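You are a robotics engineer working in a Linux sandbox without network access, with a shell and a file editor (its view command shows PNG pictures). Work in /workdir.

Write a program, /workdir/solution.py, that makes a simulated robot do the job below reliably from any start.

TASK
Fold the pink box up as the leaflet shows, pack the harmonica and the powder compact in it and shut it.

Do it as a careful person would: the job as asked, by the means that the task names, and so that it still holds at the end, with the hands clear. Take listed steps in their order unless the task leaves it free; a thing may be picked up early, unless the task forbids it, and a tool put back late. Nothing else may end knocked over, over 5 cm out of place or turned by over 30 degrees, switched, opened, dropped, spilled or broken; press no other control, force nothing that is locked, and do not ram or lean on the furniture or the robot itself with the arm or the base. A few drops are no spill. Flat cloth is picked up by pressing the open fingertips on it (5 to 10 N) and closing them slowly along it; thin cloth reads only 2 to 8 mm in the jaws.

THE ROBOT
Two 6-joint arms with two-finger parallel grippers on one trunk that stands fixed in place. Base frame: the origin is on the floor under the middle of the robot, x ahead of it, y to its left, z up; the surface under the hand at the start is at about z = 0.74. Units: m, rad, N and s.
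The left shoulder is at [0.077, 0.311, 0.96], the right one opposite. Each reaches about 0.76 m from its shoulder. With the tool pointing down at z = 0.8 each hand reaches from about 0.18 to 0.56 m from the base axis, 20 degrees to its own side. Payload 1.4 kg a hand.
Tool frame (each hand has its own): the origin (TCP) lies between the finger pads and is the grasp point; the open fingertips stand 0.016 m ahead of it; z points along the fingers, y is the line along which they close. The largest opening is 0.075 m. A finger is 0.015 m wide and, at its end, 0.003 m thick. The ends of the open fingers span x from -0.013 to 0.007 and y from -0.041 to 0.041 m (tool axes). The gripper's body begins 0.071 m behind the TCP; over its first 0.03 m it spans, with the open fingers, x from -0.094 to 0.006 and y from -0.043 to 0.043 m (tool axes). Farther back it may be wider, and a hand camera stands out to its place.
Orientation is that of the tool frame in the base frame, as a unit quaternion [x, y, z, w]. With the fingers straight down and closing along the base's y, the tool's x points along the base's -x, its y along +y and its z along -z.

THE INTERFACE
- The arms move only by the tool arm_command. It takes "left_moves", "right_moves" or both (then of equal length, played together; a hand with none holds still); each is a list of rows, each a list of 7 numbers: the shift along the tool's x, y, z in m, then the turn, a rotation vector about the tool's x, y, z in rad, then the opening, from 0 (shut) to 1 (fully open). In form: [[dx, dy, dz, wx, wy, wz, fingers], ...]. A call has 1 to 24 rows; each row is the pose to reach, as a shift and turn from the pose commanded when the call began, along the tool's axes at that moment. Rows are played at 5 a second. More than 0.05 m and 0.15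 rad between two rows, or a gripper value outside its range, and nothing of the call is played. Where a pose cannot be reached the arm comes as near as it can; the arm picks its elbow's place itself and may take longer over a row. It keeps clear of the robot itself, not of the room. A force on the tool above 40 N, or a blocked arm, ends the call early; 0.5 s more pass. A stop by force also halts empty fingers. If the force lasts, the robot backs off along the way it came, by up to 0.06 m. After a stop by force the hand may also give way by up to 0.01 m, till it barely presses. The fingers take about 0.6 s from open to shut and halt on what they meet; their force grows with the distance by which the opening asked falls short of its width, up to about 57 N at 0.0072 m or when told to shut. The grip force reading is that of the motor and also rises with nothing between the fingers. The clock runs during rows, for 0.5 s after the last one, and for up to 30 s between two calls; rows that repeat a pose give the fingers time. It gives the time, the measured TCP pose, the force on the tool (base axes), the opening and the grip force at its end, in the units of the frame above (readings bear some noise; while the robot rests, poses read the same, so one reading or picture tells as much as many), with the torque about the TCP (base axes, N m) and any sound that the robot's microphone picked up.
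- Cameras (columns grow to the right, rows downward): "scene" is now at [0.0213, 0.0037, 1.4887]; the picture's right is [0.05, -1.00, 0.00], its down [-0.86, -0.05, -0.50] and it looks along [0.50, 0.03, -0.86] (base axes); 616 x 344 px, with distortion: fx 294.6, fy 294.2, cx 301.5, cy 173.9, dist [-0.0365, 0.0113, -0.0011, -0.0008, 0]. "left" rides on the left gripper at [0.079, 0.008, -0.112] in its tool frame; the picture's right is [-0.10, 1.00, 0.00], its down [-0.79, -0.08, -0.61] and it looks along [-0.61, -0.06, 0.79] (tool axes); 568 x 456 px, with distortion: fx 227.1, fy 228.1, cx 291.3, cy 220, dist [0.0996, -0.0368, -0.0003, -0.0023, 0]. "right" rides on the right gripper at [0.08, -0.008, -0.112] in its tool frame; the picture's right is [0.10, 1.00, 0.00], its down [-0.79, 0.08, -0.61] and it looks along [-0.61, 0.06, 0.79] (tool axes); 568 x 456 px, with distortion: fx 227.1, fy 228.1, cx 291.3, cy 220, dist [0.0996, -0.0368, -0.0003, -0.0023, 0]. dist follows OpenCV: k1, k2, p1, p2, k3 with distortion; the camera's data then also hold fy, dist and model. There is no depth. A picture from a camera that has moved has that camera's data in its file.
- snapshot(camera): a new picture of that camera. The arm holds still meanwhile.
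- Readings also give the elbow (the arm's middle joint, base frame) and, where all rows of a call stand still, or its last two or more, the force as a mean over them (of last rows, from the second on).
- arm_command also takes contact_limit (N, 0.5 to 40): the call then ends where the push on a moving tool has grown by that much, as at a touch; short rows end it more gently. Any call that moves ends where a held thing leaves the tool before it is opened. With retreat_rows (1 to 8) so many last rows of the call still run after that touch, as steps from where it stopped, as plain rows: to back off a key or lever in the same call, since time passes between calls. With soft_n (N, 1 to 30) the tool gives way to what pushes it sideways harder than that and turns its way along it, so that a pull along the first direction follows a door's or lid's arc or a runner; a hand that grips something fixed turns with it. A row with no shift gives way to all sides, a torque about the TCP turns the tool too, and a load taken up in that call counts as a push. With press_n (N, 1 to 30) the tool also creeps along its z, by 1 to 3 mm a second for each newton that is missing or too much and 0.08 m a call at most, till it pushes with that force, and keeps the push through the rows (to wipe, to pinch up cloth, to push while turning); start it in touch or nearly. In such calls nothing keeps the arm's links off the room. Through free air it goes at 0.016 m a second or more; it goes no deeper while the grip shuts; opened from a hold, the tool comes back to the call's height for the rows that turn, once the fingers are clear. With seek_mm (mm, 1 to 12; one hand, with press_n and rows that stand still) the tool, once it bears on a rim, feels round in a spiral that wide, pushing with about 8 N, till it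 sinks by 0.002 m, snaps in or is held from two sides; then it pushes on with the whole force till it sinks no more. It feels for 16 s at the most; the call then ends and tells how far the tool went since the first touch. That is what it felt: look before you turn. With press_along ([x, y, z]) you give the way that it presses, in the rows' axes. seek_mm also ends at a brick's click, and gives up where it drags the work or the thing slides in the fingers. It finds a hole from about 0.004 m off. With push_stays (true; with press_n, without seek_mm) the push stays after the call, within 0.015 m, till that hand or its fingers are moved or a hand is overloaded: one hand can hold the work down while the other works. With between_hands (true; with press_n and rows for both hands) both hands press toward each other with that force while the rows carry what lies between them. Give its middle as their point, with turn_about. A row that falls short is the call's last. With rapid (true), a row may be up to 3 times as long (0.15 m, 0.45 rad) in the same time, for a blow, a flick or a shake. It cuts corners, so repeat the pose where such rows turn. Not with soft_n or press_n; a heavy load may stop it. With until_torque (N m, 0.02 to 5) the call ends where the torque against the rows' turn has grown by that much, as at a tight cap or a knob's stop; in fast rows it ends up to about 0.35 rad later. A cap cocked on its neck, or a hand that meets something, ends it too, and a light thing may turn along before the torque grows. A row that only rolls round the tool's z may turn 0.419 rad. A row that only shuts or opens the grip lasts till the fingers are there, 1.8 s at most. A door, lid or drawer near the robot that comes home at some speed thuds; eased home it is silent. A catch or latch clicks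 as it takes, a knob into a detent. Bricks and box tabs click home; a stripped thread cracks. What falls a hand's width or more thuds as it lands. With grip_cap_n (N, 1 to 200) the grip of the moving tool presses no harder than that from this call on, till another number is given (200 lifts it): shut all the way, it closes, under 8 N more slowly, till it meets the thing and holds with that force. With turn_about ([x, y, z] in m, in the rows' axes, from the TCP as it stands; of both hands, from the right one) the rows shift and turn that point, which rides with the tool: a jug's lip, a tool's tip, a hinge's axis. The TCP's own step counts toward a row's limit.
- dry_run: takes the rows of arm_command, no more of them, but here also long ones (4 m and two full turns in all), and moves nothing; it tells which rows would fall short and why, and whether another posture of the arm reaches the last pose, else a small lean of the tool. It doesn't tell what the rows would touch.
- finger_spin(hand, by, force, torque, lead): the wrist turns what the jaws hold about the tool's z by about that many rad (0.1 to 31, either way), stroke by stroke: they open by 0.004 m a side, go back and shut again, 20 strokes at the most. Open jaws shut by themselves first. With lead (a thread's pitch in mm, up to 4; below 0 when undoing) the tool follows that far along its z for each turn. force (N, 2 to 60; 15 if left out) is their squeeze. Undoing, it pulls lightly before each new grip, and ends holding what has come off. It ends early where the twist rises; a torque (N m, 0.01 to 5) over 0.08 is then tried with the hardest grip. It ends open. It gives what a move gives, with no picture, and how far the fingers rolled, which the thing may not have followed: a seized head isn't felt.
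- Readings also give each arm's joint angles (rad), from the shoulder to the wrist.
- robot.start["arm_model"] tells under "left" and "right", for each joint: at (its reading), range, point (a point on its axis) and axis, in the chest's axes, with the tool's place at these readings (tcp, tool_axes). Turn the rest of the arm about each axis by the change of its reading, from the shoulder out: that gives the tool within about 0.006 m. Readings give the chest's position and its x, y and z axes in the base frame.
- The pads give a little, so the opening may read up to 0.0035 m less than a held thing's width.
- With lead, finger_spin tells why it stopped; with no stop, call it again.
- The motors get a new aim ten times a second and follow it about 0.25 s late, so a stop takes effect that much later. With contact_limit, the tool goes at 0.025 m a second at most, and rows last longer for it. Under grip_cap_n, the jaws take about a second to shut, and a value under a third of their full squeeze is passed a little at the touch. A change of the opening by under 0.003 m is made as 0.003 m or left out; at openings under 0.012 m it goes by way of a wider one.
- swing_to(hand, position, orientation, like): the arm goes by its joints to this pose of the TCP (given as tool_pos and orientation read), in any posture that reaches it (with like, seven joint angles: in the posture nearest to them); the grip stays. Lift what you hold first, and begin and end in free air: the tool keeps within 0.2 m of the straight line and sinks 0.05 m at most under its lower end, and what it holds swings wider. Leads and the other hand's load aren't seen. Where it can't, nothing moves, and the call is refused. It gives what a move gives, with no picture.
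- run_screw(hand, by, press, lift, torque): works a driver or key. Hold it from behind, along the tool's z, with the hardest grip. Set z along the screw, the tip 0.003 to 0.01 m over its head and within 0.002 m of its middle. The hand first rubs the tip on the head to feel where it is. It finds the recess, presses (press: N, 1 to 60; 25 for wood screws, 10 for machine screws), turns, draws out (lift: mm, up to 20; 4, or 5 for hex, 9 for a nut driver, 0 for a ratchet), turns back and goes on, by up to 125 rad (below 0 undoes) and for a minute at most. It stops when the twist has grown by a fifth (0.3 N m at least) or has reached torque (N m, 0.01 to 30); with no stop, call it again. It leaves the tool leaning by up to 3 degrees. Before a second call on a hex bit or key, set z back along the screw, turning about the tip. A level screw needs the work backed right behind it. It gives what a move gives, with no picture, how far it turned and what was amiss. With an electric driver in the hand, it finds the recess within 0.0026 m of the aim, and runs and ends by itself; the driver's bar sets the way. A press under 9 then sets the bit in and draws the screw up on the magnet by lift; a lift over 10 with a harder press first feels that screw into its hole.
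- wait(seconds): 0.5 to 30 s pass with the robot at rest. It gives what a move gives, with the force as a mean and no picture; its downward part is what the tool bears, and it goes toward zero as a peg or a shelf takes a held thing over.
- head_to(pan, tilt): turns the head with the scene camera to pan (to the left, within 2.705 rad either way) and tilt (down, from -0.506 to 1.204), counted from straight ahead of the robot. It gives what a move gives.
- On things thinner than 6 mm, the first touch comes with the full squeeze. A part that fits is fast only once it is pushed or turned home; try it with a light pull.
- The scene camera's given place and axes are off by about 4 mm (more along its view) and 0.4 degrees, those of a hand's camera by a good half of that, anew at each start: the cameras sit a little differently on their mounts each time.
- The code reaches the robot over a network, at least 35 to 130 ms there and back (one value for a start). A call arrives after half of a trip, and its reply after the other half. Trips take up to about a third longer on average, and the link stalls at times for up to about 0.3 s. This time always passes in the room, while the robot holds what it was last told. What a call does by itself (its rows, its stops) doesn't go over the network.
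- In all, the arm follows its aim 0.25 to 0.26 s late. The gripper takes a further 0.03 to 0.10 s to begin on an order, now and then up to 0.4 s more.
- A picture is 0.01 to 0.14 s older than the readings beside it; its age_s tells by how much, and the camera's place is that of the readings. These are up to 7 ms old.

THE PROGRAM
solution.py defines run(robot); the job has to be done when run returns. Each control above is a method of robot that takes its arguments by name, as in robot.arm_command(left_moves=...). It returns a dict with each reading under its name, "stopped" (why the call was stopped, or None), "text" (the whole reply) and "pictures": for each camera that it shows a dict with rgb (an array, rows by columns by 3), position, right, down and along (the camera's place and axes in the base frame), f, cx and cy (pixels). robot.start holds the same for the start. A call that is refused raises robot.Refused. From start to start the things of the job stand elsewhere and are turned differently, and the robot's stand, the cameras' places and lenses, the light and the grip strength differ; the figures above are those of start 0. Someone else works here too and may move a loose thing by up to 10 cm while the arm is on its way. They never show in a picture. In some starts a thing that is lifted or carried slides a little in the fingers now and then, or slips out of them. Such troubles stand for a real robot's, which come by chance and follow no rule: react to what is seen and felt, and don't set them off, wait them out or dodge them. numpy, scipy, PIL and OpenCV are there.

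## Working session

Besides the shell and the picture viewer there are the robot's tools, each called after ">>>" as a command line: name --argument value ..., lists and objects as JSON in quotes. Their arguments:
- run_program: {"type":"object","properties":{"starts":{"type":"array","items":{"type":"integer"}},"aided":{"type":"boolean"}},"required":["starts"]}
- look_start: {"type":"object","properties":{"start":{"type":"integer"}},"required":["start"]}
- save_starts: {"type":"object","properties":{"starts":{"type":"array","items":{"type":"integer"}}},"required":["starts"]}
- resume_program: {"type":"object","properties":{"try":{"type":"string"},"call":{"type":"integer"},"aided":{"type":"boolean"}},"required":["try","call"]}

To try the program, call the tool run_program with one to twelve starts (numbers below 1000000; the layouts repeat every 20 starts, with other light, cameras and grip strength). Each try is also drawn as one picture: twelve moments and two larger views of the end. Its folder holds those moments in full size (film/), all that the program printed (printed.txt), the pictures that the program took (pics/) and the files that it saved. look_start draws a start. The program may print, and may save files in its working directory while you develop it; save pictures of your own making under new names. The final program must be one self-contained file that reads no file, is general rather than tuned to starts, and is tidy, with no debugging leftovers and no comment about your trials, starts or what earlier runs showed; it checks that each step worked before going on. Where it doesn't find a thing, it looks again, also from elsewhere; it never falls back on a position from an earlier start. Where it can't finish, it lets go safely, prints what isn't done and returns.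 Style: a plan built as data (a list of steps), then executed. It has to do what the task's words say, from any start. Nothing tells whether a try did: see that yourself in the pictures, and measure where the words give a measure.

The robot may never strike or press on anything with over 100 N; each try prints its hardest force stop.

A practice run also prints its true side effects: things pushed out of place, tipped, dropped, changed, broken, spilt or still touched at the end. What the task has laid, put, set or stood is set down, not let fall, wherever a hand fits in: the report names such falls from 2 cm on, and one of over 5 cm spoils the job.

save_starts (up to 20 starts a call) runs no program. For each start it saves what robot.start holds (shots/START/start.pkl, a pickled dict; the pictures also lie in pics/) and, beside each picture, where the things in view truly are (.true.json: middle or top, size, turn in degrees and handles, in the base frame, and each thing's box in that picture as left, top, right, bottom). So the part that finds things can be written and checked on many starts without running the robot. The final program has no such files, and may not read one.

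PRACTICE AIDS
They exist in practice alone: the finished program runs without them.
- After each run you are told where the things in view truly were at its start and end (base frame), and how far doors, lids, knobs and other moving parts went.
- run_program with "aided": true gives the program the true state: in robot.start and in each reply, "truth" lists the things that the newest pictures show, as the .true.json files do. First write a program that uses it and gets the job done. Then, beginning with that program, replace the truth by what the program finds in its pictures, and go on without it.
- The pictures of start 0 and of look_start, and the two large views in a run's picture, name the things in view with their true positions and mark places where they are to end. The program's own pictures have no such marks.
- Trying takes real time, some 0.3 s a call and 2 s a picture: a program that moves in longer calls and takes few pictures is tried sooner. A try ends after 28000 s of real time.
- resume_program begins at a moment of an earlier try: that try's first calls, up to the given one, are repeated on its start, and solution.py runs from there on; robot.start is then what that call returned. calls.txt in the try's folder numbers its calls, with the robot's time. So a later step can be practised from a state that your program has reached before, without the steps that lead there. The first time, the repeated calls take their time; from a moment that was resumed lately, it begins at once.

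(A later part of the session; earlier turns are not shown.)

>>> run_program --starts '[800,801,802,804,806,808,810,812,813,814,816,819]'

```text
start 800: the program ran to its end; ended at 768 s after 442 calls; force stops 0; side effects: none; picture: runs/128_start800/film.png
truly, at the start (base frame, m): pink box middle [0.389, -0.023, 0.741], turned 36.0 degrees; harmonica middle [0.61, 0.224, 0.749], turned -73.0 degrees; pink box inside top [0.388, -0.022, 0.743], turned 36.0 degrees; powder compact middle [0.628, -0.155, 0.748], turned -79.0 degrees; cedar ring middle [0.385, 0.505, 0.79], turned -81.0 degrees; folded orange t-shirt middle [0.386, 0.51, 0.771], turned -89.0 degrees; folded red t-shirt middle [0.385, 0.502, 0.75], turned -91.0 degrees; pink box left front ear middle [0.36, -0.171, 0.741], turned to -0.0 degrees (shut 90.0, open 0.0); pink box left side middle [0.299, -0.089, 0.741], turned to 0.0 degrees (shut 90.0, open 0.0); pink box left back ear middle [0.239, -0.006, 0.741], turned to 0.0 degrees (shut 90.0, open 0.0); pink box front wall middle [0.452, -0.109, 0.741], turned to -0.0 degrees (shut 90.0, open 0.0); pink box wall top middle [0.471, -0.135, 0.741], turned to -0.0 degrees (shut 90.0, open 0.0); pink box inner wall middle [0.49, -0.162, 0.741], turned to -0.0 degrees (shut 90.0, open 0.0); pink box back wall middle [0.327, 0.063, 0.741], turned to -0.0 degrees (shut 90.0, open 0.0); blue shorts middle [0.621, 0.48, 0.775], its own corners (two of the hem, then the upper outer ends) [[0.572, 0.496, 0.745], [0.614, 0.38, 0.745], [0.655, 0.428, 0.745], [0.652, 0.473, 0.745]], the middle of its top edge [0.715, 0.509, 0.749], 26% lying open; tub middle [0.617, 0.48, 0.777], turned -90.0 degrees
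truly, at the end (base frame, m): pink box middle [0.371, -0.065, 0.741], turned -5.0 degrees; harmonica middle [0.369, -0.035, 0.752], turned -5.0 degrees; cedar block middle [0.345, -0.435, 0.779], turned -73.0 degrees; brush middle [0.42, -0.435, 0.784], turned -88.0 degrees; folded grey shorts middle [0.386, -0.432, 0.763], turned -89.0 degrees; cedar ring middle [0.385, 0.505, 0.79], turned -81.0 degrees; folded black shorts middle [0.373, -0.442, 0.747], turned -91.0 degrees; folded orange t-shirt middle [0.386, 0.51, 0.771], turned -89.0 degrees; folded red t-shirt middle [0.385, 0.502, 0.75], turned -91.0 degrees; pink box wall top middle [0.365, -0.138, 0.8], turned to 90.5 degrees (shut 90.0, open 0.0); pink box left front ear middle [0.313, -0.134, 0.771], turned to 89.6 degrees (shut 90.0, open 0.0); pink box front wall middle [0.365, -0.141, 0.771], turned to 89.5 degrees (shut 90.0, open 0.0); pink box inner wall middle [0.366, -0.134, 0.771], turned to 88.8 degrees (shut 90.0, open 0.0); pink box lid flap middle [0.366, -0.13, 0.775], turned to 87.6 degrees (shut 90.0, open 0.0); pink box lid middle [0.372, -0.058, 0.8], turned to 92.2 degrees (shut 90.0, open 0.0); pink box left lid wing middle [0.295, -0.055, 0.778], turned to 91.6 degrees (shut 90.0, open 0.0)
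truly, parts that move: pink box left front ear turns from 90 (shut) to 0 (open) degrees: -0 at the start, -35.8 to 162.1 on the way, 89.6 at the end; pink box left side turns from 90 (shut) to 0 (open) degrees: 0 at the start, 0 to 151.3 on the way, 89.7 at the end; pink box left back ear turns from 90 (shut) to 0 (open) degrees: 0 at the start, -36.1 to 172.1 on the way, 90 at the end; pink box front wall turns from 90 (shut) to 0 (open) degrees: -0 at the start, -0.4 to 90.6 on the way, 89.5 at the end; pink box wall top turns from 90 (shut) to 0 (open) degrees: -0 at the start, -0.5 to 93.7 on the way, 90.5 at the end; pink box inner wall turns from 90 (shut) to 0 (open) degrees: -0 at the start, -0 to 104.5 on the way, 88.8 at the end; pink box back wall turns from 90 (shut) to 0 (open) degrees: -0 at the start, -1.8 to 90.5 on the way, 87.9 at the end; pink box right lid wing turns from 90 (shut) to 0 (open) degrees: 0 at the start, 0 to 172 on the way, 97.7 at the end
The box is folded, packed and shut.

start 801: the program ran to its end; ended at 887 s after 495 calls; force stops 1, the hardest at 40 N; side effects: none; picture: runs/128_start801/film.png
truly, at the start (base frame, m): pink box middle [0.393, -0.014, 0.741], turned 14.0 degrees; harmonica middle [0.552, 0.121, 0.749], turned 92.0 degrees; pink box inside top [0.393, -0.012, 0.743], turned 14.0 degrees; powder compact middle [0.6, -0.224, 0.748], turned -90.0 degrees; cedar block middle [0.295, -0.485, 0.779], turned -73.0 degrees; brush middle [0.37, -0.485, 0.784], turned -88.0 degrees; cedar ring middle [0.335, 0.455, 0.79], turned -81.0 degrees; folded grey shorts middle [0.336, -0.482, 0.763], turned -89.0 degrees; folded black shorts middle [0.323, -0.492, 0.747], turned -91.0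 degrees; folded orange t-shirt middle [0.336, 0.46, 0.771], turned -89.0 degrees; folded red t-shirt middle [0.335, 0.452, 0.75], turned -91.0 degrees; pink box lid flap middle [0.319, 0.281, 0.741], turned to 0.0 degrees (shut 90.0, open 0.0); green t-shirt middle [0.57, -0.451, 0.776], its own corners (two of the hem, then the upper outer ends) [[0.491, -0.455, 0.745], [0.563, -0.447, 0.745], [0.619, -0.549, 0.745], [0.515, -0.374, 0.745]], the middle of its top edge [0.654, -0.474, 0.749], 21% lying open; white tray middle [0.567, -0.46, 0.765], turned -90.0 degrees; pink box lid middle [0.342, 0.187, 0.741], turned to 0.0 degrees (shut 90.0, open 0.0); blue shorts middle [0.571, 0.43, 0.775], its own corners (two of the hem, then the upper outer ends) [[0.522, 0.446, 0.745], [0.564, 0.33, 0.745], [0.605, 0.378, 0.745], [0.602, 0.423, 0.745]], the middle of its top edge [0.665, 0.459, 0.749], 26% lying open
truly, at the end (base frame, m): pink box middle [0.376, -0.098, 0.741], turned -6.0 degrees; harmonica middle [0.377, -0.068, 0.752], turned 174.0 degrees; pink box inside top [0.377, -0.096, 0.743], turned -6.0 degrees; powder compact middle [0.371, -0.127, 0.751], turned -4.0 degrees; cedar ring middle [0.335, 0.455, 0.79], turned -81.0 degrees; cedar block middle [0.295, -0.485, 0.779], turned -73.0 degrees; folded orange t-shirt middle [0.336, 0.46, 0.771], turned -89.0 degrees; brush middle [0.37, -0.485, 0.784], turned -88.0 degrees; folded grey shorts middle [0.336, -0.482, 0.763], turned -89.0 degrees; folded red t-shirt middle [0.335, 0.452, 0.75], turned -91.0 degrees; folded black shorts middle [0.323, -0.492, 0.747], turned -91.0 degrees; pink box wall top middle [0.369, -0.171, 0.8], turned to 92.1 degrees (shut 90.0, open 0.0); pink box left front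 ear middle [0.317, -0.166, 0.771], turned to 89.6 degrees (shut 90.0, open 0.0); pink box front wall middle [0.369, -0.174, 0.771], turned to 89.5 degrees (shut 90.0, open 0.0); pink box inner wall middle [0.37, -0.167, 0.771], turned to 87.2 degrees (shut 90.0, open 0.0); pink box lid flap middle [0.37, -0.163, 0.775], turned to 87.4 degrees (shut 90.0, open 0.0)
truly, parts that move: pink box lid flap turns from 90 (shut) to 0 (open) degrees: 0 at the start, -10.6 to 143.6 on the way, 87.4 at the end; pink box lid turns from 90 (shut) to 0 (open) degrees: 0 at the start, -7.8 to 94 on the way, 92.5 at the end; pink box left front ear turns from 90 (shut) to 0 (open) degrees: -0 at the start, -31.7 to 162.1 on the way, 89.6 at the end; pink box inner wall turns from 90 (shut) to 0 (open) degrees: -0 at the start, -0 to 105.2 on the way, 87.2 at the end; pink box wall top turns from 90 (shut) to 0 (open) degrees: -0 at the start, -0.4 to 97.8 on the way, 92.1 at the end; pink box right lid wing turns from 90 (shut) to 0 (open) degrees: 0 at the start, 0 to 172 on the way, 98.4 at the end; pink box left lid wing turns from 90 (shut) to 0 (open) degrees: 0 at the start, 0 to 172 on the way, 91.7 at the end; pink box back wall turns from 90 (shut) to 0 (open) degrees: -0 at the start, -2.1 to 90.4 on the way, 87.9 at the end
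Trouble while trying to fold the near wing: the left arm's move ended early: stopped in row 3 (left hand): the force on the tool passed its limit at 40 N (the readings are from after the stop); the commanded pose is now the measured one
The box is folded, packed and shut.

start 802: the program ran to its end; ended at 827 s after 482 calls; force stops 1, the hardest at 40 N; side effects: none; picture: runs/128_start802/film.png
truly, at the start (base frame, m): pink box middle [0.351, 0.049, 0.741], turned 17.0 degrees; harmonica middle [0.492, 0.267, 0.749], turned 100.0 degrees; pink box inside top [0.35, 0.051, 0.743], turned 17.0 degrees; powder compact middle [0.555, -0.123, 0.748], turned -64.0 degrees; brush middle [0.32, -0.385, 0.784], turned -88.0 degrees; cedar block middle [0.245, -0.385, 0.779], turned -73.0 degrees; folded grey shorts middle [0.286, -0.382, 0.763], turned -89.0 degrees; folded black shorts middle [0.273, -0.392, 0.747], turned -91.0 degrees; cedar ring middle [0.285, 0.555, 0.79], turned -81.0 degrees; folded orange t-shirt middle [0.286, 0.56, 0.771], turned -89.0 degrees; green t-shirt middle [0.52, -0.351, 0.776], its own corners (two of the hem, then the upper outer ends) [[0.441, -0.355, 0.745], [0.513, -0.347, 0.745], [0.569, -0.449, 0.745], [0.465, -0.274, 0.745]], the middle of its top edge [0.604, -0.374, 0.749], 21% lying open; folded red t-shirt middle [0.285, 0.552, 0.75], turned -91.0 degrees; white tray middle [0.517, -0.36, 0.765], turned -90.0 degrees; pink box lid flap middle [0.26, 0.339, 0.741], turned to 0.0 degrees (shut 90.0, open 0.0); pink box lid middle [0.289, 0.247, 0.741], turned to 0.0 degrees (shut 90.0, open 0.0); pink box right lid wing middle [0.382, 0.28, 0.741], turned to 0.0 degrees (shut 90.0, open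 0.0)
truly, at the end (base frame, m): pink box middle [0.378, -0.021, 0.741], turned -4.0 degrees; harmonica middle [0.375, 0.006, 0.752], turned -4.0 degrees; powder compact middle [0.376, -0.046, 0.751], turned 42.0 degrees; brush middle [0.32, -0.385, 0.784], turned -88.0 degrees; cedar block middle [0.245, -0.385, 0.779], turned -73.0 degrees; folded grey shorts middle [0.286, -0.382, 0.763], turned -89.0 degrees; folded black shorts middle [0.273, -0.392, 0.747], turned -91.0 degrees; cedar ring middle [0.285, 0.555, 0.79], turned -81.0 degrees; folded orange t-shirt middle [0.286, 0.56, 0.771], turned -89.0 degrees; green t-shirt middle [0.52, -0.351, 0.776], its own corners (two of the hem, then the upper outer ends) [[0.441, -0.355, 0.745], [0.513, -0.347, 0.745], [0.569, -0.449, 0.745], [0.465, -0.274, 0.745]], the middle of its top edge [0.604, -0.374, 0.749], 21% lying open; folded red t-shirt middle [0.285, 0.552, 0.75], turned -91.0 degrees; white tray middle [0.517, -0.36, 0.765], turned -90.0 degrees; pink box wall top middle [0.373, -0.095, 0.801], turned to 88.9 degrees (shut 90.0, open 0.0); pink box left front ear middle [0.321, -0.091, 0.771], turned to 89.6 degrees (shut 90.0, open 0.0); pink box front wall middle [0.372, -0.098, 0.771], turned to 89.5 degrees (shut 90.0, open 0.0); pink box inner wall middle [0.373, -0.091, 0.771], turned to 90.4 degrees (shut 90.0, open 0.0)
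truly, parts that move: pink box lid flap turns from 90 (shut) to 0 (open) degrees: 0 at the start, -10.1 to 136 on the way, 87.3 at the end; pink box lid turns from 90 (shut) to 0 (open) degrees: 0 at the start, -8.2 to 93.4 on the way, 92.5 at the end; pink box right lid wing turns from 90 (shut) to 0 (open) degrees: 0 at the start, 0 to 172 on the way, 98 at the end; pink box inner wall turns from 90 (shut) to 0 (open) degrees: -0 at the start, -0 to 109.8 on the way, 90.4 at the end; pink box left lid wing turns from 90 (shut) to 0 (open) degrees: 0 at the start, 0 to 172 on the way, 91.8 at the end; pink box back wall turns from 90 (shut) to 0 (open) degrees: -0 at the start, -1.2 to 90.4 on the way, 87.9 at the end; pink box right back ear turns from 90 (shut) to 0 (open) degrees: 0 at the start, -30 to 172 on the way, 89.7 at the end; pink box right side turns from 90 (shut) to 0 (open) degrees: -0 at the start, -0 to 149.8 on the way, 89.7 at the end
Trouble while trying to fold the near side up: the left arm's move ended early: stopped in row 4 (left hand): the force on the tool passed its limit at 40 N (the readings are from after the stop); the commanded pose is now the measured one
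The box is folded, packed and shut.

start 804: the program ran to its end; ended at 767 s after 445 calls; force stops 0; side effects: none; picture: runs/128_start804/film.png
truly, at the start (base frame, m): pink box middle [0.399, 0.114, 0.741], turned 19.0 degrees; harmonica middle [0.577, 0.249, 0.749], turned 132.0 degrees; pink box inside top [0.398, 0.116, 0.743], turned 19.0 degrees; powder compact middle [0.606, -0.133, 0.748], turned -72.0 degrees; brush middle [0.37, -0.385, 0.784], turned -88.0 degrees; cedar block middle [0.295, -0.385, 0.779], turned -73.0 degrees; folded grey shorts middle [0.336, -0.382, 0.763], turned -89.0 degrees; pink box lid middle [0.331, 0.31, 0.741], turned to 0.0 degrees (shut 90.0, open 0.0); pink box back wall middle [0.364, 0.214, 0.741], turned to -0.0 degrees (shut 90.0, open 0.0); folded black shorts middle [0.323, -0.392, 0.747], turned -91.0 degrees; pink box left lid wing middle [0.236, 0.28, 0.741], turned to 0.0 degrees (shut 90.0, open 0.0); pink box right lid wing middle [0.423, 0.346, 0.741], turned to 0.0 degrees (shut 90.0, open 0.0); pink box left back ear middle [0.26, 0.174, 0.741], turned to 0.0 degrees (shut 90.0, open 0.0); pink box right back ear middle [0.47, 0.248, 0.741], turned to 0.0 degrees (shut 90.0, open 0.0); pink box lid flap middle [0.299, 0.401, 0.741], turned to 0.0 degrees (shut 90.0, open 0.0); pink box left side middle [0.294, 0.077, 0.741], turned to -0.0 degrees (shut 90.0, open 0.0)
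truly, at the end (base frame, m): pink box middle [0.376, -0.024, 0.741], turned -5.0 degrees; harmonica middle [0.37, 0.003, 0.752], turned 175.0 degrees; pink box inside top [0.376, -0.023, 0.743], turned -5.0 degrees; powder compact middle [0.371, -0.056, 0.751], turned -5.0 degrees; cedar block middle [0.295, -0.385, 0.779], turned -73.0 degrees; brush middle [0.37, -0.385, 0.784], turned -88.0 degrees; folded grey shorts middle [0.336, -0.382, 0.763], turned -89.0 degrees; folded black shorts middle [0.323, -0.392, 0.747], turned -91.0 degrees; cedar ring middle [0.335, 0.555, 0.79], turned -81.0 degrees; folded orange t-shirt middle [0.336, 0.56, 0.771], turned -89.0 degrees; folded red t-shirt middle [0.335, 0.552, 0.75], turned -91.0 degrees; pink box wall top middle [0.37, -0.098, 0.801], turned to 90.1 degrees (shut 90.0, open 0.0); pink box left front ear middle [0.318, -0.094, 0.771], turned to 89.6 degrees (shut 90.0, open 0.0); green t-shirt middle [0.57, -0.351, 0.776], its own corners (two of the hem, then the upper outer ends) [[0.491, -0.355, 0.745], [0.563, -0.347, 0.745], [0.619, -0.449, 0.745], [0.515, -0.274, 0.745]], the middle of its top edge [0.654, -0.374, 0.749], 21% lying open; pink box front wall middle [0.37, -0.101, 0.771], turned to 89.5 degrees (shut 90.0, open 0.0); pink box inner wall middle [0.37, -0.094, 0.771], turned to 89.2 degrees (shut 90.0, open 0.0)
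truly, parts that move: pink box lid turns from 90 (shut) to 0 (open) degrees: 0 at the start, -9.8 to 93.4 on the way, 92.5 at the end; pink box back wall turns from 90 (shut) to 0 (open) degrees: -0 at the start, -1.1 to 90.5 on the way, 87.9 at the end; pink box left lid wing turns from 90 (shut) to 0 (open) degrees: 0 at the start, 0 to 172 on the way, 91.8 at the end; pink box right lid wing turns from 90 (shut) to 0 (open) degrees: 0 at the start, 0 to 172 on the way, 97.7 at the end; pink box left back ear turns from 90 (shut) to 0 (open) degrees: 0 at the start, -33.7 to 172.1 on the way, 89.9 at the end; pink box right back ear turns from 90 (shut) to 0 (open) degrees: 0 at the start, -31.8 to 172.1 on the way, 89.5 at the end; pink box lid flap turns from 90 (shut) to 0 (open) degrees: 0 at the start, -9.3 to 137 on the way, 87.3 at the end; pink box left side turns from 90 (shut) to 0 (open) degrees: -0 at the start, -0 to 150.8 on the way, 89.6 at the end
The box is folded, packed and shut.

start 806: the program ran to its end; ended at 883 s after 518 calls; force stops 1, the hardest at 40 N; side effects: none; picture: runs/128_start806/film.png
truly, at the start (base frame, m): pink box middle [0.325, -0.097, 0.741], turned 26.0 degrees; harmonica middle [0.525, 0.135, 0.749], turned 163.0 degrees; pink box inside top [0.324, -0.096, 0.743], turned 26.0 degrees; powder compact middle [0.547, -0.206, 0.748], turned -85.0 degrees; cedar ring middle [0.285, 0.455, 0.79], turned -81.0 degrees; folded orange t-shirt middle [0.286, 0.46, 0.771], turned -89.0 degrees; folded red t-shirt middle [0.285, 0.452, 0.75], turned -91.0 degrees; cedar block middle [0.245, -0.485, 0.779], turned -73.0 degrees; brush middle [0.32, -0.485, 0.784], turned -88.0 degrees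; folded grey shorts middle [0.286, -0.482, 0.763], turned -89.0 degrees; folded black shorts middle [0.273, -0.492, 0.747], turned -91.0 degrees; blue shorts middle [0.521, 0.43, 0.775], its own corners (two of the hem, then the upper outer ends) [[0.472, 0.446, 0.745], [0.514, 0.33, 0.745], [0.555, 0.378, 0.745], [0.552, 0.423, 0.745]], the middle of its top edge [0.615, 0.459, 0.749], 26% lying open; tub middle [0.517, 0.43, 0.777], turned -90.0 degrees; pink box lid flap middle [0.19, 0.174, 0.741], turned to -0.0 degrees (shut 90.0, open 0.0); pink box right lid wing middle [0.32, 0.136, 0.741], turned to 0.0 degrees (shut 90.0, open 0.0); pink box left front ear middle [0.271, -0.239, 0.741], turned to -0.0 degrees (shut 90.0, open 0.0)
truly, at the end (base frame, m): pink box middle [0.376, -0.104, 0.741], turned -5.0 degrees; harmonica middle [0.375, -0.076, 0.752], turned 175.0 degrees; powder compact middle [0.371, -0.132, 0.751], turned -80.0 degrees; cedar ring middle [0.285, 0.455, 0.79], turned -81.0 degrees; folded orange t-shirt middle [0.286, 0.46, 0.771], turned -89.0 degrees; brush middle [0.32, -0.485, 0.784], turned -88.0 degrees; cedar block middle [0.245, -0.485, 0.779], turned -73.0 degrees; folded grey shorts middle [0.286, -0.482, 0.763], turned -89.0 degrees; folded red t-shirt middle [0.285, 0.452, 0.75], turned -91.0 degrees; pink box wall top middle [0.369, -0.178, 0.801], turned to 89.2 degrees (shut 90.0, open 0.0); folded black shorts middle [0.273, -0.492, 0.747], turned -91.0 degrees; pink box left front ear middle [0.317, -0.173, 0.771], turned to 89.6 degrees (shut 90.0, open 0.0); pink box front wall middle [0.369, -0.181, 0.771], turned to 89.5 degrees (shut 90.0, open 0.0); pink box inner wall middle [0.37, -0.174, 0.771], turned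 to 90.1 degrees (shut 90.0, open 0.0); pink box lid flap middle [0.37, -0.169, 0.775], turned to 87.5 degrees (shut 90.0, open 0.0); blue shorts middle [0.521, 0.43, 0.775], its own corners (two of the hem, then the upper outer ends) [[0.472, 0.446, 0.745], [0.514, 0.33, 0.745], [0.555, 0.378, 0.745], [0.552, 0.423, 0.745]], the middle of its top edge [0.615, 0.459, 0.749], 26% lying open
truly, parts that move: pink box lid flap turns from 90 (shut) to 0 (open) degrees: -0 at the start, -10.1 to 144.5 on the way, 87.5 at the end; pink box right lid wing turns from 90 (shut) to 0 (open) degrees: 0 at the start, 0 to 172 on the way, 96.7 at the end; pink box left front ear turns from 90 (shut) to 0 (open) degrees: -0 at the start, -30.5 to 162 on the way, 89.6 at the end; pink box inner wall turns from 90 (shut) to 0 (open) degrees: -0 at the start, -0 to 107.5 on the way, 90.1 at the end; pink box wall top turns from 90 (shut) to 0 (open) degrees: -0 at the start, -0.4 to 92.8 on the way, 89.2 at the end; pink box front wall turns from 90 (shut) to 0 (open) degrees: -0 at the start, -0.3 to 90.8 on the way, 89.5 at the end; pink box right back ear turns from 90 (shut) to 0 (open) degrees: 0 at the start, -34.1 to 172.1 on the way, 89.5 at the end; pink box back wall turns from 90 (shut) to 0 (open) degrees: -0 at the start, -2 to 90.5 on the way, 87.9 at the end
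Trouble while trying to fold the near side up: the left arm's move ended early: stopped in row 3 (left hand): the force on the tool passed its limit at 40 N (the readings are from after the stop); the commanded pose is now the measured one
The box is folded, packed and shut.

start 808: the program ran to its end; ended at 777 s after 443 calls; force stops 0; side effects: none; picture: runs/128_start808/film.png
truly, at the start (base frame, m): pink box middle [0.368, -0.034, 0.741], turned 27.0 degrees; harmonica middle [0.581, 0.255, 0.749], turned -178.0 degrees; pink box inside top [0.367, -0.032, 0.743], turned 27.0 degrees; powder compact middle [0.563, -0.15, 0.748], turned -111.0 degrees; cedar block middle [0.295, -0.435, 0.779], turned -73.0 degrees; cedar ring middle [0.335, 0.505, 0.79], turned -81.0 degrees; brush middle [0.37, -0.435, 0.784], turned -88.0 degrees; folded grey shorts middle [0.336, -0.432, 0.763], turned -89.0 degrees; folded orange t-shirt middle [0.336, 0.51, 0.771], turned -89.0 degrees; folded black shorts middle [0.323, -0.442, 0.747], turned -91.0 degrees; folded red t-shirt middle [0.335, 0.502, 0.75], turned -91.0 degrees; pink box lid flap middle [0.231, 0.237, 0.741], turned to 0.0 degrees (shut 90.0, open 0.0); green t-shirt middle [0.57, -0.401, 0.776], its own corners (two of the hem, then the upper outer ends) [[0.491, -0.405, 0.745], [0.563, -0.397, 0.745], [0.619, -0.499, 0.745], [0.515, -0.324, 0.745]], the middle of its top edge [0.654, -0.424, 0.749], 21% lying open; pink box left front ear middle [0.315, -0.175, 0.741], turned to -0.0 degrees (shut 90.0, open 0.0); pink box right lid wing middle [0.361, 0.199, 0.741], turned to 0.0 degrees (shut 90.0, open 0.0); blue shorts middle [0.571, 0.48, 0.775], its own corners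 (two of the hem, then the upper outer ends) [[0.522, 0.496, 0.745], [0.564, 0.38, 0.745], [0.605, 0.429, 0.745], [0.602, 0.473, 0.745]], the middle of its top edge [0.665, 0.509, 0.749], 26% lying open
truly, at the end (base frame, m): pink box middle [0.377, -0.063, 0.741], turned -4.0 degrees; harmonica middle [0.376, -0.032, 0.752], turned 178.0 degrees; cedar block middle [0.295, -0.435, 0.779], turned -73.0 degrees; brush middle [0.37, -0.435, 0.784], turned -88.0 degrees; folded grey shorts middle [0.336, -0.432, 0.763], turned -89.0 degrees; cedar ring middle [0.335, 0.505, 0.79], turned -81.0 degrees; folded black shorts middle [0.323, -0.442, 0.747], turned -91.0 degrees; folded orange t-shirt middle [0.336, 0.51, 0.771], turned -89.0 degrees; folded red t-shirt middle [0.335, 0.502, 0.75], turned -91.0 degrees; pink box wall top middle [0.372, -0.137, 0.801], turned to 89.3 degrees (shut 90.0, open 0.0); pink box left front ear middle [0.32, -0.133, 0.771], turned to 89.6 degrees (shut 90.0, open 0.0); pink box front wall middle [0.372, -0.14, 0.771], turned to 89.5 degrees (shut 90.0, open 0.0); pink box inner wall middle [0.372, -0.133, 0.771], turned to 90.0 degrees (shut 90.0, open 0.0); pink box lid flap middle [0.373, -0.128, 0.775], turned to 87.4 degrees (shut 90.0, open 0.0); green t-shirt middle [0.57, -0.401, 0.776], its own corners (two of the hem, then the upper outer ends) [[0.491, -0.405, 0.745], [0.563, -0.397, 0.745], [0.619, -0.499, 0.745], [0.515, -0.324, 0.745]], the middle of its top edge [0.654, -0.424, 0.749], 21% lying open; white tray middle [0.567, -0.41, 0.765], turned -90.0 degrees
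truly, parts that move: pink box lid flap turns from 90 (shut) to 0 (open) degrees: 0 at the start, -9.8 to 142.4 on the way, 87.4 at the end; pink box left front ear turns from 90 (shut) to 0 (open) degrees: -0 at the start, -34.3 to 162.3 on the way, 89.6 at the end; pink box right lid wing turns from 90 (shut) to 0 (open) degrees: 0 at the start, 0 to 172 on the way, 97.9 at the end; pink box inner wall turns from 90 (shut) to 0 (open) degrees: -0 at the start, -0 to 109.9 on the way, 90 at the end; pink box wall top turns from 90 (shut) to 0 (open) degrees: -0 at the start, -0.6 to 97.5 on the way, 89.3 at the end; pink box lid turns from 90 (shut) to 0 (open) degrees: -0 at the start, -8.8 to 93.5 on the way, 92.4 at the end; pink box back wall turns from 90 (shut) to 0 (open) degrees: -0 at the start, -0.9 to 90.4 on the way, 87.9 at the end; pink box right back ear turns from 90 (shut) to 0 (open) degrees: 0 at the start, -33.2 to 172.1 on the way, 89.5 at the end
The box is folded, packed and shut.

start 810: the program ran to its end; ended at 789 s after 446 calls; force stops 0; side effects: none; picture: runs/128_start810/film.png
truly, at the start (base frame, m): pink box middle [0.351, 0.054, 0.741], turned 23.0 degrees; harmonica middle [0.589, 0.187, 0.749], turned -7.0 degrees; pink box inside top [0.35, 0.056, 0.743], turned 23.0 degrees; powder compact middle [0.608, -0.156, 0.748], turned -63.0 degrees; brush middle [0.37, -0.435, 0.784], turned -88.0 degrees; cedar block middle [0.295, -0.435, 0.779], turned -73.0 degrees; folded grey shorts middle [0.336, -0.432, 0.763], turned -89.0 degrees; folded black shorts middle [0.323, -0.442, 0.747], turned -91.0 degrees; pink box back wall middle [0.309, 0.152, 0.741], turned to -0.0 degrees (shut 90.0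, open 0.0); pink box lid middle [0.269, 0.245, 0.741], turned to -0.0 degrees (shut 90.0, open 0.0); pink box right lid wing middle [0.359, 0.287, 0.741], turned to 0.0 degrees (shut 90.0, open 0.0); pink box right back ear middle [0.413, 0.192, 0.741], turned to 0.0 degrees (shut 90.0, open 0.0); pink box left lid wing middle [0.177, 0.209, 0.741], turned to 0.0 degrees (shut 90.0, open 0.0); pink box lid flap middle [0.232, 0.333, 0.741], turned to 0.0 degrees (shut 90.0, open 0.0); pink box left back ear middle [0.209, 0.105, 0.741], turned to 0.0 degrees (shut 90.0, open 0.0); pink box right side middle [0.453, 0.098, 0.741], turned to -0.0 degrees (shut 90.0, open 0.0)
truly, at the end (base frame, m): pink box middle [0.375, -0.06, 0.741], turned -4.0 degrees; harmonica middle [0.376, -0.035, 0.752], turned -4.0 degrees; pink box inside top [0.375, -0.059, 0.743], turned -4.0 degrees; powder compact middle [0.372, -0.086, 0.751], turned 23.0 degrees; cedar block middle [0.295, -0.435, 0.779], turned -73.0 degrees; brush middle [0.37, -0.435, 0.784], turned -88.0 degrees; folded grey shorts middle [0.336, -0.432, 0.763], turned -89.0 degrees; cedar ring middle [0.335, 0.505, 0.79], turned -81.0 degrees; folded black shorts middle [0.323, -0.442, 0.747], turned -91.0 degrees; folded orange t-shirt middle [0.336, 0.51, 0.771], turned -89.0 degrees; folded red t-shirt middle [0.335, 0.502, 0.75], turned -91.0 degrees; pink box wall top middle [0.369, -0.134, 0.8], turned to 92.1 degrees (shut 90.0, open 0.0); pink box left front ear middle [0.317, -0.13, 0.771], turned to 89.6 degrees (shut 90.0, open 0.0); pink box front wall middle [0.369, -0.137, 0.771], turned to 89.5 degrees (shut 90.0, open 0.0); pink box lid flap middle [0.37, -0.125, 0.776], turned to 87.9 degrees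 (shut 90.0, open 0.0); pink box inner wall middle [0.369, -0.13, 0.771], turned to 87.2 degrees (shut 90.0, open 0.0)
truly, parts that move: pink box back wall turns from 90 (shut) to 0 (open) degrees: -0 at the start, -1.4 to 90.5 on the way, 87.9 at the end; pink box lid turns from 90 (shut) to 0 (open) degrees: -0 at the start, -8.5 to 94.1 on the way, 91.9 at the end; pink box right lid wing turns from 90 (shut) to 0 (open) degrees: 0 at the start, 0 to 172 on the way, 94.5 at the end; pink box right back ear turns from 90 (shut) to 0 (open) degrees: 0 at the start, -32.3 to 172 on the way, 89.5 at the end; pink box left lid wing turns from 90 (shut) to 0 (open) degrees: 0 at the start, 0 to 172 on the way, 91.2 at the end; pink box lid flap turns from 90 (shut) to 0 (open) degrees: 0 at the start, -9.4 to 144.8 on the way, 87.9 at the end; pink box left back ear turns from 90 (shut) to 0 (open) degrees: 0 at the start, -35.6 to 172.1 on the way, 89.8 at the end; pink box right side turns from 90 (shut) to 0 (open) degrees: -0 at the start, -0 to 150.4 on the way, 89.7 at the end
The box is folded, packed and shut.

start 812: the program ran to its end; ended at 787 s after 457 calls; force stops 0; side effects: none; picture: runs/128_start812/film.png
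truly, at the start (base frame, m): pink box middle [0.345, -0.061, 0.741], turned 7.0 degrees; harmonica middle [0.579, 0.163, 0.749], turned -152.0 degrees; pink box inside top [0.345, -0.059, 0.743], turned 7.0 degrees; powder compact middle [0.607, -0.176, 0.748], turned -69.0 degrees; cedar ring middle [0.335, 0.455, 0.79], turned -81.0 degrees; folded orange t-shirt middle [0.336, 0.46, 0.771], turned -89.0 degrees; folded red t-shirt middle [0.335, 0.452, 0.75], turned -91.0 degrees; pink box left front ear middle [0.248, -0.177, 0.741], turned to -0.0 degrees (shut 90.0, open 0.0); pink box front wall middle [0.359, -0.166, 0.741], turned to -0.0 degrees (shut 90.0, open 0.0); pink box wall top middle [0.363, -0.199, 0.741], turned to -0.0 degrees (shut 90.0, open 0.0); pink box inner wall middle [0.367, -0.231, 0.741], turned to -0.0 degrees (shut 90.0, open 0.0); pink box left side middle [0.235, -0.075, 0.741], turned to -0.0 degrees (shut 90.0, open 0.0); blue shorts middle [0.571, 0.43, 0.775], its own corners (two of the hem, then the upper outer ends) [[0.522, 0.446, 0.745], [0.564, 0.33, 0.745], [0.605, 0.378, 0.745], [0.602, 0.423, 0.745]], the middle of its top edge [0.665, 0.459, 0.749], 26% lying open; tub middle [0.567, 0.43, 0.777], turned -90.0 degrees; pink box right front ear middle [0.468, -0.148, 0.741], turned to -0.0 degrees (shut 90.0, open 0.0); pink box right side middle [0.455, -0.047, 0.741], turned to -0.0 degrees (shut 90.0, open 0.0)
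truly, at the end (base frame, m): pink box middle [0.377, -0.103, 0.741], turned -6.0 degrees; harmonica middle [0.377, -0.077, 0.752], turned 175.0 degrees; powder compact middle [0.371, -0.129, 0.751], turned 17.0 degrees; cedar ring middle [0.335, 0.455, 0.79], turned -81.0 degrees; folded orange t-shirt middle [0.336, 0.46, 0.771], turned -89.0 degrees; cedar block middle [0.295, -0.485, 0.779], turned -73.0 degrees; brush middle [0.37, -0.485, 0.784], turned -88.0 degrees; folded grey shorts middle [0.336, -0.482, 0.763], turned -89.0 degrees; folded red t-shirt middle [0.335, 0.452, 0.75], turned -91.0 degrees; pink box wall top middle [0.37, -0.176, 0.801], turned to 89.9 degrees (shut 90.0, open 0.0); folded black shorts middle [0.323, -0.492, 0.747], turned -91.0 degrees; pink box left front ear middle [0.318, -0.171, 0.771], turned to 89.6 degrees (shut 90.0, open 0.0); pink box front wall middle [0.37, -0.179, 0.771], turned to 89.5 degrees (shut 90.0, open 0.0); pink box lid flap middle [0.371, -0.168, 0.776], turned to 87.7 degrees (shut 90.0, open 0.0); pink box inner wall middle [0.37, -0.172, 0.771], turned to 89.4 degrees (shut 90.0, open 0.0); pink box lid middle [0.378, -0.096, 0.8], turned to 92.1 degrees (shut 90.0, open 0.0)
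truly, parts that move: pink box left front ear turns from 90 (shut) to 0 (open) degrees: -0 at the start, -34.3 to 161.8 on the way, 89.6 at the end; pink box front wall turns from 90 (shut) to 0 (open) degrees: -0 at the start, -0.3 to 90.7 on the way, 89.5 at the end; pink box wall top turns from 90 (shut) to 0 (open) degrees: -0 at the start, -0.7 to 96.4 on the way, 89.9 at the end; pink box inner wall turns from 90 (shut) to 0 (open) degrees: -0 at the start, -0 to 105.6 on the way, 89.4 at the end; pink box left side turns from 90 (shut) to 0 (open) degrees: -0 at the start, -0 to 151 on the way, 89.6 at the end; pink box right front ear turns from 90 (shut) to 0 (open) degrees: -0 at the start, -32.1 to 155.8 on the way, 89.9 at the end; pink box right side turns from 90 (shut) to 0 (open) degrees: -0 at the start, -0 to 150.5 on the way, 89.6 at the end; pink box lid flap turns from 90 (shut) to 0 (open) degrees: 0 at the start, -7.9 to 147.3 on the way, 87.7 at the end
The box is folded, packed and shut.

start 813: the program ran to its end; ended at 777 s after 457 calls; force stops 0; side effects: none; picture: runs/128_start813/film.png
truly, at the start (base frame, m): pink box middle [0.373, -0.081, 0.741], turned 12.0 degrees; harmonica middle [0.581, 0.203, 0.749], turned 152.0 degrees; pink box inside top [0.373, -0.08, 0.743], turned 12.0 degrees; powder compact middle [0.572, -0.249, 0.748], turned -73.0 degrees; cedar ring middle [0.335, 0.455, 0.79], turned -81.0 degrees; folded orange t-shirt middle [0.336, 0.46, 0.771], turned -89.0 degrees; cedar block middle [0.295, -0.485, 0.779], turned -73.0 degrees; brush middle [0.37, -0.485, 0.784], turned -88.0 degrees; folded red t-shirt middle [0.335, 0.452, 0.75], turned -91.0 degrees; folded grey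 shorts middle [0.336, -0.482, 0.763], turned -89.0 degrees; folded black shorts middle [0.323, -0.492, 0.747], turned -91.0 degrees; blue shorts middle [0.571, 0.43, 0.775], its own corners (two of the hem, then the upper outer ends) [[0.522, 0.446, 0.745], [0.564, 0.33, 0.745], [0.605, 0.379, 0.745], [0.602, 0.423, 0.745]], the middle of its top edge [0.665, 0.459, 0.749], 26% lying open; tub middle [0.567, 0.43, 0.777], turned -90.0 degrees; green t-shirt middle [0.57, -0.451, 0.776], its own corners (two of the hem, then the upper outer ends) [[0.491, -0.455, 0.745], [0.563, -0.447, 0.745], [0.619, -0.549, 0.745], [0.515, -0.374, 0.745]], the middle of its top edge [0.654, -0.474, 0.749], 21% lying open; pink box lid flap middle [0.309, 0.215, 0.741], turned to 0.0 degrees (shut 90.0, open 0.0); white tray middle [0.567, -0.46, 0.765], turned -90.0 degrees
truly, at the end (base frame, m): pink box middle [0.373, -0.111, 0.741], turned -5.0 degrees; harmonica middle [0.376, -0.085, 0.752], turned 174.0 degrees; powder compact middle [0.37, -0.141, 0.751], turned -26.0 degrees; cedar ring middle [0.335, 0.455, 0.79], turned -81.0 degrees; cedar block middle [0.295, -0.485, 0.779], turned -73.0 degrees; folded orange t-shirt middle [0.336, 0.46, 0.771], turned -89.0 degrees; brush middle [0.37, -0.485, 0.784], turned -88.0 degrees; folded grey shorts middle [0.336, -0.482, 0.763], turned -89.0 degrees; folded red t-shirt middle [0.335, 0.452, 0.75], turned -91.0 degrees; folded black shorts middle [0.323, -0.492, 0.747], turned -91.0 degrees; pink box wall top middle [0.366, -0.184, 0.801], turned to 89.4 degrees (shut 90.0, open 0.0); pink box left front ear middle [0.314, -0.179, 0.771], turned to 89.6 degrees (shut 90.0, open 0.0); pink box front wall middle [0.366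, -0.188, 0.771], turned to 89.5 degrees (shut 90.0, open 0.0); pink box inner wall middle [0.366, -0.181, 0.771], turned to 89.9 degrees (shut 90.0, open 0.0); pink box lid flap middle [0.367, -0.176, 0.775], turned to 87.6 degrees (shut 90.0, open 0.0); pink box lid middle [0.374, -0.104, 0.8], turned to 92.2 degrees (shut 90.0, open 0.0)
truly, parts that move: pink box lid flap turns from 90 (shut) to 0 (open) degrees: 0 at the start, -8.4 to 142.9 on the way, 87.6 at the end; pink box inner wall turns from 90 (shut) to 0 (open) degrees: -0 at the start, -0 to 106.5 on the way, 89.9 at the end; pink box left front ear turns from 90 (shut) to 0 (open) degrees: -0 at the start, -33.2 to 161.7 on the way, 89.6 at the end; pink box wall top turns from 90 (shut) to 0 (open) degrees: -0 at the start, -0.4 to 97 on the way, 89.4 at the end; pink box front wall turns from 90 (shut) to 0 (open) degrees: -0 at the start, -1.1 to 90.8 on the way, 89.5 at the end; pink box back wall turns from 90 (shut) to 0 (open) degrees: -0 at the start, -1.1 to 90.5 on the way, 87.9 at the end; pink box lid turns from 90 (shut) to 0 (open) degrees: 0 at the start, -14.5 to 92.9 on the way, 92.2 at the end; pink box right back ear turns from 90 (shut) to 0 (open) degrees: 0 at the start, -32.9 to 172 on the way, 89.6 at the end
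The box is folded, packed and shut.

start 814: the program ran to its end; ended at 799 s after 459 calls; force stops 0; side effects: none; picture: runs/128_start814/film.png
truly, at the start (base frame, m): pink box middle [0.357, 0.058, 0.741], turned 36.0 degrees; harmonica middle [0.548, 0.211, 0.749], turned -113.0 degrees; pink box inside top [0.356, 0.059, 0.743], turned 36.0 degrees; powder compact middle [0.597, -0.151, 0.748], turned -85.0 degrees; brush middle [0.37, -0.435, 0.784], turned -88.0 degrees; cedar block middle [0.295, -0.435, 0.779], turned -73.0 degrees; folded grey shorts middle [0.336, -0.432, 0.763], turned -89.0 degrees; folded black shorts middle [0.323, -0.442, 0.747], turned -91.0 degrees; cedar ring middle [0.335, 0.505, 0.79], turned -81.0 degrees; folded orange t-shirt middle [0.336, 0.51, 0.771], turned -89.0 degrees; folded red t-shirt middle [0.335, 0.502, 0.75], turned -91.0 degrees; green t-shirt middle [0.57, -0.401, 0.776], its own corners (two of the hem, then the upper outer ends) [[0.491, -0.405, 0.745], [0.563, -0.397, 0.745], [0.619, -0.499, 0.745], [0.515, -0.324, 0.745]], the middle of its top edge [0.654, -0.424, 0.749], 21% lying open; white tray middle [0.567, -0.41, 0.765], turned -90.0 degrees; pink box lid flap middle [0.179, 0.304, 0.741], turned to 0.0 degrees (shut 90.0, open 0.0); pink box right lid wing middle [0.314, 0.287, 0.741], turned to 0.0 degrees (shut 90.0, open 0.0); pink box lid middle [0.236, 0.226, 0.741], turned to -0.0 degrees (shut 90.0, open 0.0)
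truly, at the end (base frame, m): pink box middle [0.377, -0.065, 0.741], turned -4.0 degrees; harmonica middle [0.375, -0.033, 0.752], turned 175.0 degrees; cedar block middle [0.295, -0.435, 0.779], turned -73.0 degrees; brush middle [0.37, -0.435, 0.784], turned -88.0 degrees; folded grey shorts middle [0.336, -0.432, 0.763], turned -89.0 degrees; cedar ring middle [0.335, 0.505, 0.79], turned -81.0 degrees; folded black shorts middle [0.323, -0.442, 0.747], turned -91.0 degrees; folded orange t-shirt middle [0.336, 0.51, 0.771], turned -89.0 degrees; folded red t-shirt middle [0.335, 0.502, 0.75], turned -91.0 degrees; pink box wall top middle [0.372, -0.138, 0.801], turned to 89.6 degrees (shut 90.0, open 0.0); pink box left front ear middle [0.32, -0.134, 0.771], turned to 89.6 degrees (shut 90.0, open 0.0); pink box front wall middle [0.371, -0.141, 0.771], turned to 89.5 degrees (shut 90.0, open 0.0); pink box inner wall middle [0.372, -0.134, 0.771], turned to 89.7 degrees (shut 90.0, open 0.0); pink box lid flap middle [0.372, -0.13, 0.776], turned to 87.8 degrees (shut 90.0, open 0.0); green t-shirt middle [0.57, -0.401, 0.776], its own corners (two of the hem, then the upper outer ends) [[0.491, -0.405, 0.745], [0.563, -0.397, 0.745], [0.619, -0.499, 0.745], [0.515, -0.324, 0.745]], the middle of its top edge [0.654, -0.424, 0.749], 21% lying open; white tray middle [0.567, -0.41, 0.765], turned -90.0 degrees
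truly, parts that move: pink box lid flap turns from 90 (shut) to 0 (open) degrees: 0 at the start, -10.2 to 143.4 on the way, 87.8 at the end; pink box right lid wing turns from 90 (shut) to 0 (open) degrees: 0 at the start, 0 to 172 on the way, 97.6 at the end; pink box lid turns from 90 (shut) to 0 (open) degrees: -0 at the start, -9.3 to 93.2 on the way, 92 at the end; pink box right back ear turns from 90 (shut) to 0 (open) degrees: 0 at the start, -30.3 to 172 on the way, 89.5 at the end; pink box back wall turns from 90 (shut) to 0 (open) degrees: -0 at the start, -2.1 to 90.4 on the way, 87.9 at the end; pink box right side turns from 90 (shut) to 0 (open) degrees: -0 at the start, -0 to 150 on the way, 89.7 at the end; pink box front wall turns from 90 (shut) to 0 (open) degrees: -0 at the start, -1.4 to 90.8 on the way, 89.5 at the end; pink box left back ear turns from 90 (shut) to 0 (open) degrees: 0 at the start, -32.7 to 172.1 on the way, 89.4 at the end
The box is folded, packed and shut.

start 816: the program ran to its end; ended at 783 s after 453 calls; force stops 0; side effects: none; picture: runs/128_start816/film.png
truly, at the start (base frame, m): pink box middle [0.419, 0.035, 0.741], turned -14.0 degrees; harmonica middle [0.587, 0.359, 0.749], turned -105.0 degrees; pink box inside top [0.42, 0.037, 0.743], turned -14.0 degrees; powder compact middle [0.61, -0.089, 0.748], turned -106.0 degrees; cedar ring middle [0.335, 0.605, 0.79], turned -81.0 degrees; folded orange t-shirt middle [0.336, 0.61, 0.771], turned -89.0 degrees; folded red t-shirt middle [0.335, 0.602, 0.75], turned -91.0 degrees; brush middle [0.37, -0.335, 0.784], turned -88.0 degrees; cedar block middle [0.295, -0.335, 0.779], turned -73.0 degrees; folded grey shorts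 middle [0.336, -0.332, 0.763], turned -89.0 degrees; folded black shorts middle [0.323, -0.342, 0.747], turned -91.0 degrees; green t-shirt middle [0.57, -0.301, 0.776], its own corners (two of the hem, then the upper outer ends) [[0.491, -0.305, 0.745], [0.563, -0.297, 0.745], [0.619, -0.399, 0.745], [0.515, -0.224, 0.745]], the middle of its top edge [0.654, -0.324, 0.749], 21% lying open; blue shorts middle [0.571, 0.58, 0.775], its own corners (two of the hem, then the upper outer ends) [[0.522, 0.596, 0.745], [0.564, 0.48, 0.745], [0.605, 0.529, 0.745], [0.602, 0.573, 0.745]], the middle of its top edge [0.665, 0.609, 0.749], 26% lying open; white tray middle [0.567, -0.31, 0.765], turned -90.0 degrees; tub middle [0.567, 0.58, 0.777], turned -90.0 degrees; pink box lid flap middle [0.494, 0.329, 0.741], turned to 0.0 degrees (shut 90.0, open 0.0)
truly, at the end (base frame, m): pink box middle [0.378, 0.01, 0.741], turned -4.0 degrees; harmonica middle [0.387, 0.036, 0.752], turned 176.0 degrees; pink box inside top [0.379, 0.012, 0.743], turned -4.0 degrees; powder compact middle [0.374, -0.02, 0.751], turned -19.0 degrees; cedar block middle [0.295, -0.335, 0.779], turned -73.0 degrees; brush middle [0.37, -0.335, 0.784], turned -88.0 degrees; folded grey shorts middle [0.336, -0.332, 0.763], turned -89.0 degrees; folded black shorts middle [0.323, -0.342, 0.747], turned -91.0 degrees; cedar ring middle [0.335, 0.605, 0.79], turned -81.0 degrees; folded orange t-shirt middle [0.336, 0.61, 0.771], turned -89.0 degrees; folded red t-shirt middle [0.335, 0.602, 0.75], turned -91.0 degrees; pink box left back ear middle [0.331, 0.087, 0.771], turned to 89.9 degrees (shut 90.0, open 0.0); green t-shirt middle [0.571, -0.301, 0.776], its own corners (two of the hem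, then the upper outer ends) [[0.492, -0.305, 0.745], [0.564, -0.297, 0.745], [0.62, -0.399, 0.745], [0.517, -0.223, 0.745]], the middle of its top edge [0.655, -0.324, 0.749], 20% lying open; pink box back wall middle [0.384, 0.088, 0.771], turned to 87.9 degrees (shut 90.0, open 0.0); pink box wall top middle [0.374, -0.063, 0.801], turned to 89.7 degrees (shut 90.0, open 0.0); white tray middle [0.568, -0.31, 0.765], turned -90.0 degrees
truly, parts that move: pink box lid flap turns from 90 (shut) to 0 (open) degrees: 0 at the start, -8.8 to 140.2 on the way, 86.8 at the end; pink box inner wall turns from 90 (shut) to 0 (open) degrees: -0 at the start, -0 to 110 on the way, 89.7 at the end; pink box left lid wing turns from 90 (shut) to 0 (open) degrees: 0 at the start, 0 to 172 on the way, 91.6 at the end; pink box left back ear turns from 90 (shut) to 0 (open) degrees: 0 at the start, -33 to 172.1 on the way, 89.9 at the end; pink box lid turns from 90 (shut) to 0 (open) degrees: 0 at the start, -8.1 to 93.6 on the way, 93.1 at the end; pink box back wall turns from 90 (shut) to 0 (open) degrees: -0 at the start, -4.3 to 90.4 on the way, 87.9 at the end; pink box left side turns from 90 (shut) to 0 (open) degrees: -0 at the start, -0 to 150.5 on the way, 89.7 at the end; pink box left front ear turns from 90 (shut) to 0 (open) degrees: -0 at the start, -32.8 to 163.2 on the way, 89.6 at the end
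The box is folded, packed and shut.

start 819: the program ran to its end; ended at 787 s after 454 calls; force stops 0; side effects: none; picture: runs/128_start819/film.png
truly, at the start (base frame, m): pink box middle [0.399, -0.026, 0.741], turned 26.0 degrees; harmonica middle [0.604, 0.217, 0.749], turned -88.0 degrees; pink box inside top [0.398, -0.025, 0.743], turned 26.0 degrees; powder compact middle [0.641, -0.204, 0.748], turned -53.0 degrees; cedar ring middle [0.385, 0.505, 0.79], turned -81.0 degrees; folded orange t-shirt middle [0.386, 0.51, 0.771], turned -89.0 degrees; folded red t-shirt middle [0.385, 0.502, 0.75], turned -91.0 degrees; pink box left front ear middle [0.345, -0.167, 0.741], turned to -0.0 degrees (shut 90.0, open 0.0); pink box left side middle [0.299, -0.075, 0.741], turned to -0.0 degrees (shut 90.0, open 0.0); pink box front wall middle [0.446, -0.122, 0.741], turned to -0.0 degrees (shut 90.0, open 0.0); pink box wall top middle [0.46, -0.151, 0.741], turned to -0.0 degrees (shut 90.0, open 0.0); pink box left back ear middle [0.254, 0.017, 0.741], turned to 0.0 degrees (shut 90.0, open 0.0); pink box inner wall middle [0.475, -0.18, 0.741], turned to -0.0 degrees (shut 90.0, open 0.0); pink box back wall middle [0.352, 0.069, 0.741], turned to -0.0 degrees (shut 90.0, open 0.0); blue shorts middle [0.621, 0.48, 0.775], its own corners (two of the hem, then the upper outer ends) [[0.572, 0.496, 0.745], [0.614, 0.38, 0.745], [0.655, 0.428, 0.745], [0.652, 0.473, 0.745]], the middle of its top edge [0.715, 0.509, 0.749], 26% lying open; tub middle [0.617, 0.48, 0.777], turned -90.0 degrees
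truly, at the end (base frame, m): pink box middle [0.375, -0.047, 0.741], turned -5.0 degrees; harmonica middle [0.378, -0.021, 0.752], turned -4.0 degrees; cedar block middle [0.345, -0.435, 0.779], turned -73.0 degrees; brush middle [0.42, -0.435, 0.784], turned -88.0 degrees; folded grey shorts middle [0.386, -0.432, 0.763], turned -89.0 degrees; folded black shorts middle [0.373, -0.442, 0.747], turned -91.0 degrees; cedar ring middle [0.385, 0.505, 0.79], turned -81.0 degrees; folded orange t-shirt middle [0.386, 0.51, 0.771], turned -89.0 degrees; folded red t-shirt middle [0.385, 0.502, 0.75], turned -91.0 degrees; pink box wall top middle [0.369, -0.12, 0.801], turned to 88.4 degrees (shut 90.0, open 0.0); pink box left front ear middle [0.317, -0.115, 0.771], turned to 89.6 degrees (shut 90.0, open 0.0); pink box front wall middle [0.369, -0.123, 0.771], turned to 89.5 degrees (shut 90.0, open 0.0); pink box inner wall middle [0.369, -0.116, 0.772], turned to 90.9 degrees (shut 90.0, open 0.0); pink box lid flap middle [0.369, -0.112, 0.775], turned to 87.6 degrees (shut 90.0, open 0.0); pink box lid middle [0.375, -0.04, 0.8], turned to 92.2 degrees (shut 90.0, open 0.0); pink box left lid wing middle [0.299, -0.037, 0.778], turned to 91.8 degrees (shut 90.0, open 0.0)
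truly, parts that move: pink box left front ear turns from 90 (shut) to 0 (open) degrees: -0 at the start, -32.1 to 162.1 on the way, 89.6 at the end; pink box left side turns from 90 (shut) to 0 (open) degrees: -0 at the start, -0 to 150.4 on the way, 89.7 at the end; pink box front wall turns from 90 (shut) to 0 (open) degrees: -0 at the start, -1 to 90.6 on the way, 89.5 at the end; pink box wall top turns from 90 (shut) to 0 (open) degrees: -0 at the start, -0.5 to 97.4 on the way, 88.4 at the end; pink box left back ear turns from 90 (shut) to 0 (open) degrees: 0 at the start, -32.4 to 172.1 on the way, 90.4 at the end; pink box inner wall turns from 90 (shut) to 0 (open) degrees: -0 at the start, -0 to 111.6 on the way, 90.9 at the end; pink box back wall turns from 90 (shut) to 0 (open) degrees: -0 at the start, -1.1 to 90.4 on the way, 87.9 at the end; pink box lid flap turns from 90 (shut) to 0 (open) degrees: 0 at the start, -10.4 to 142.9 on the way, 87.6 at the end
The box is folded, packed and shut.
```

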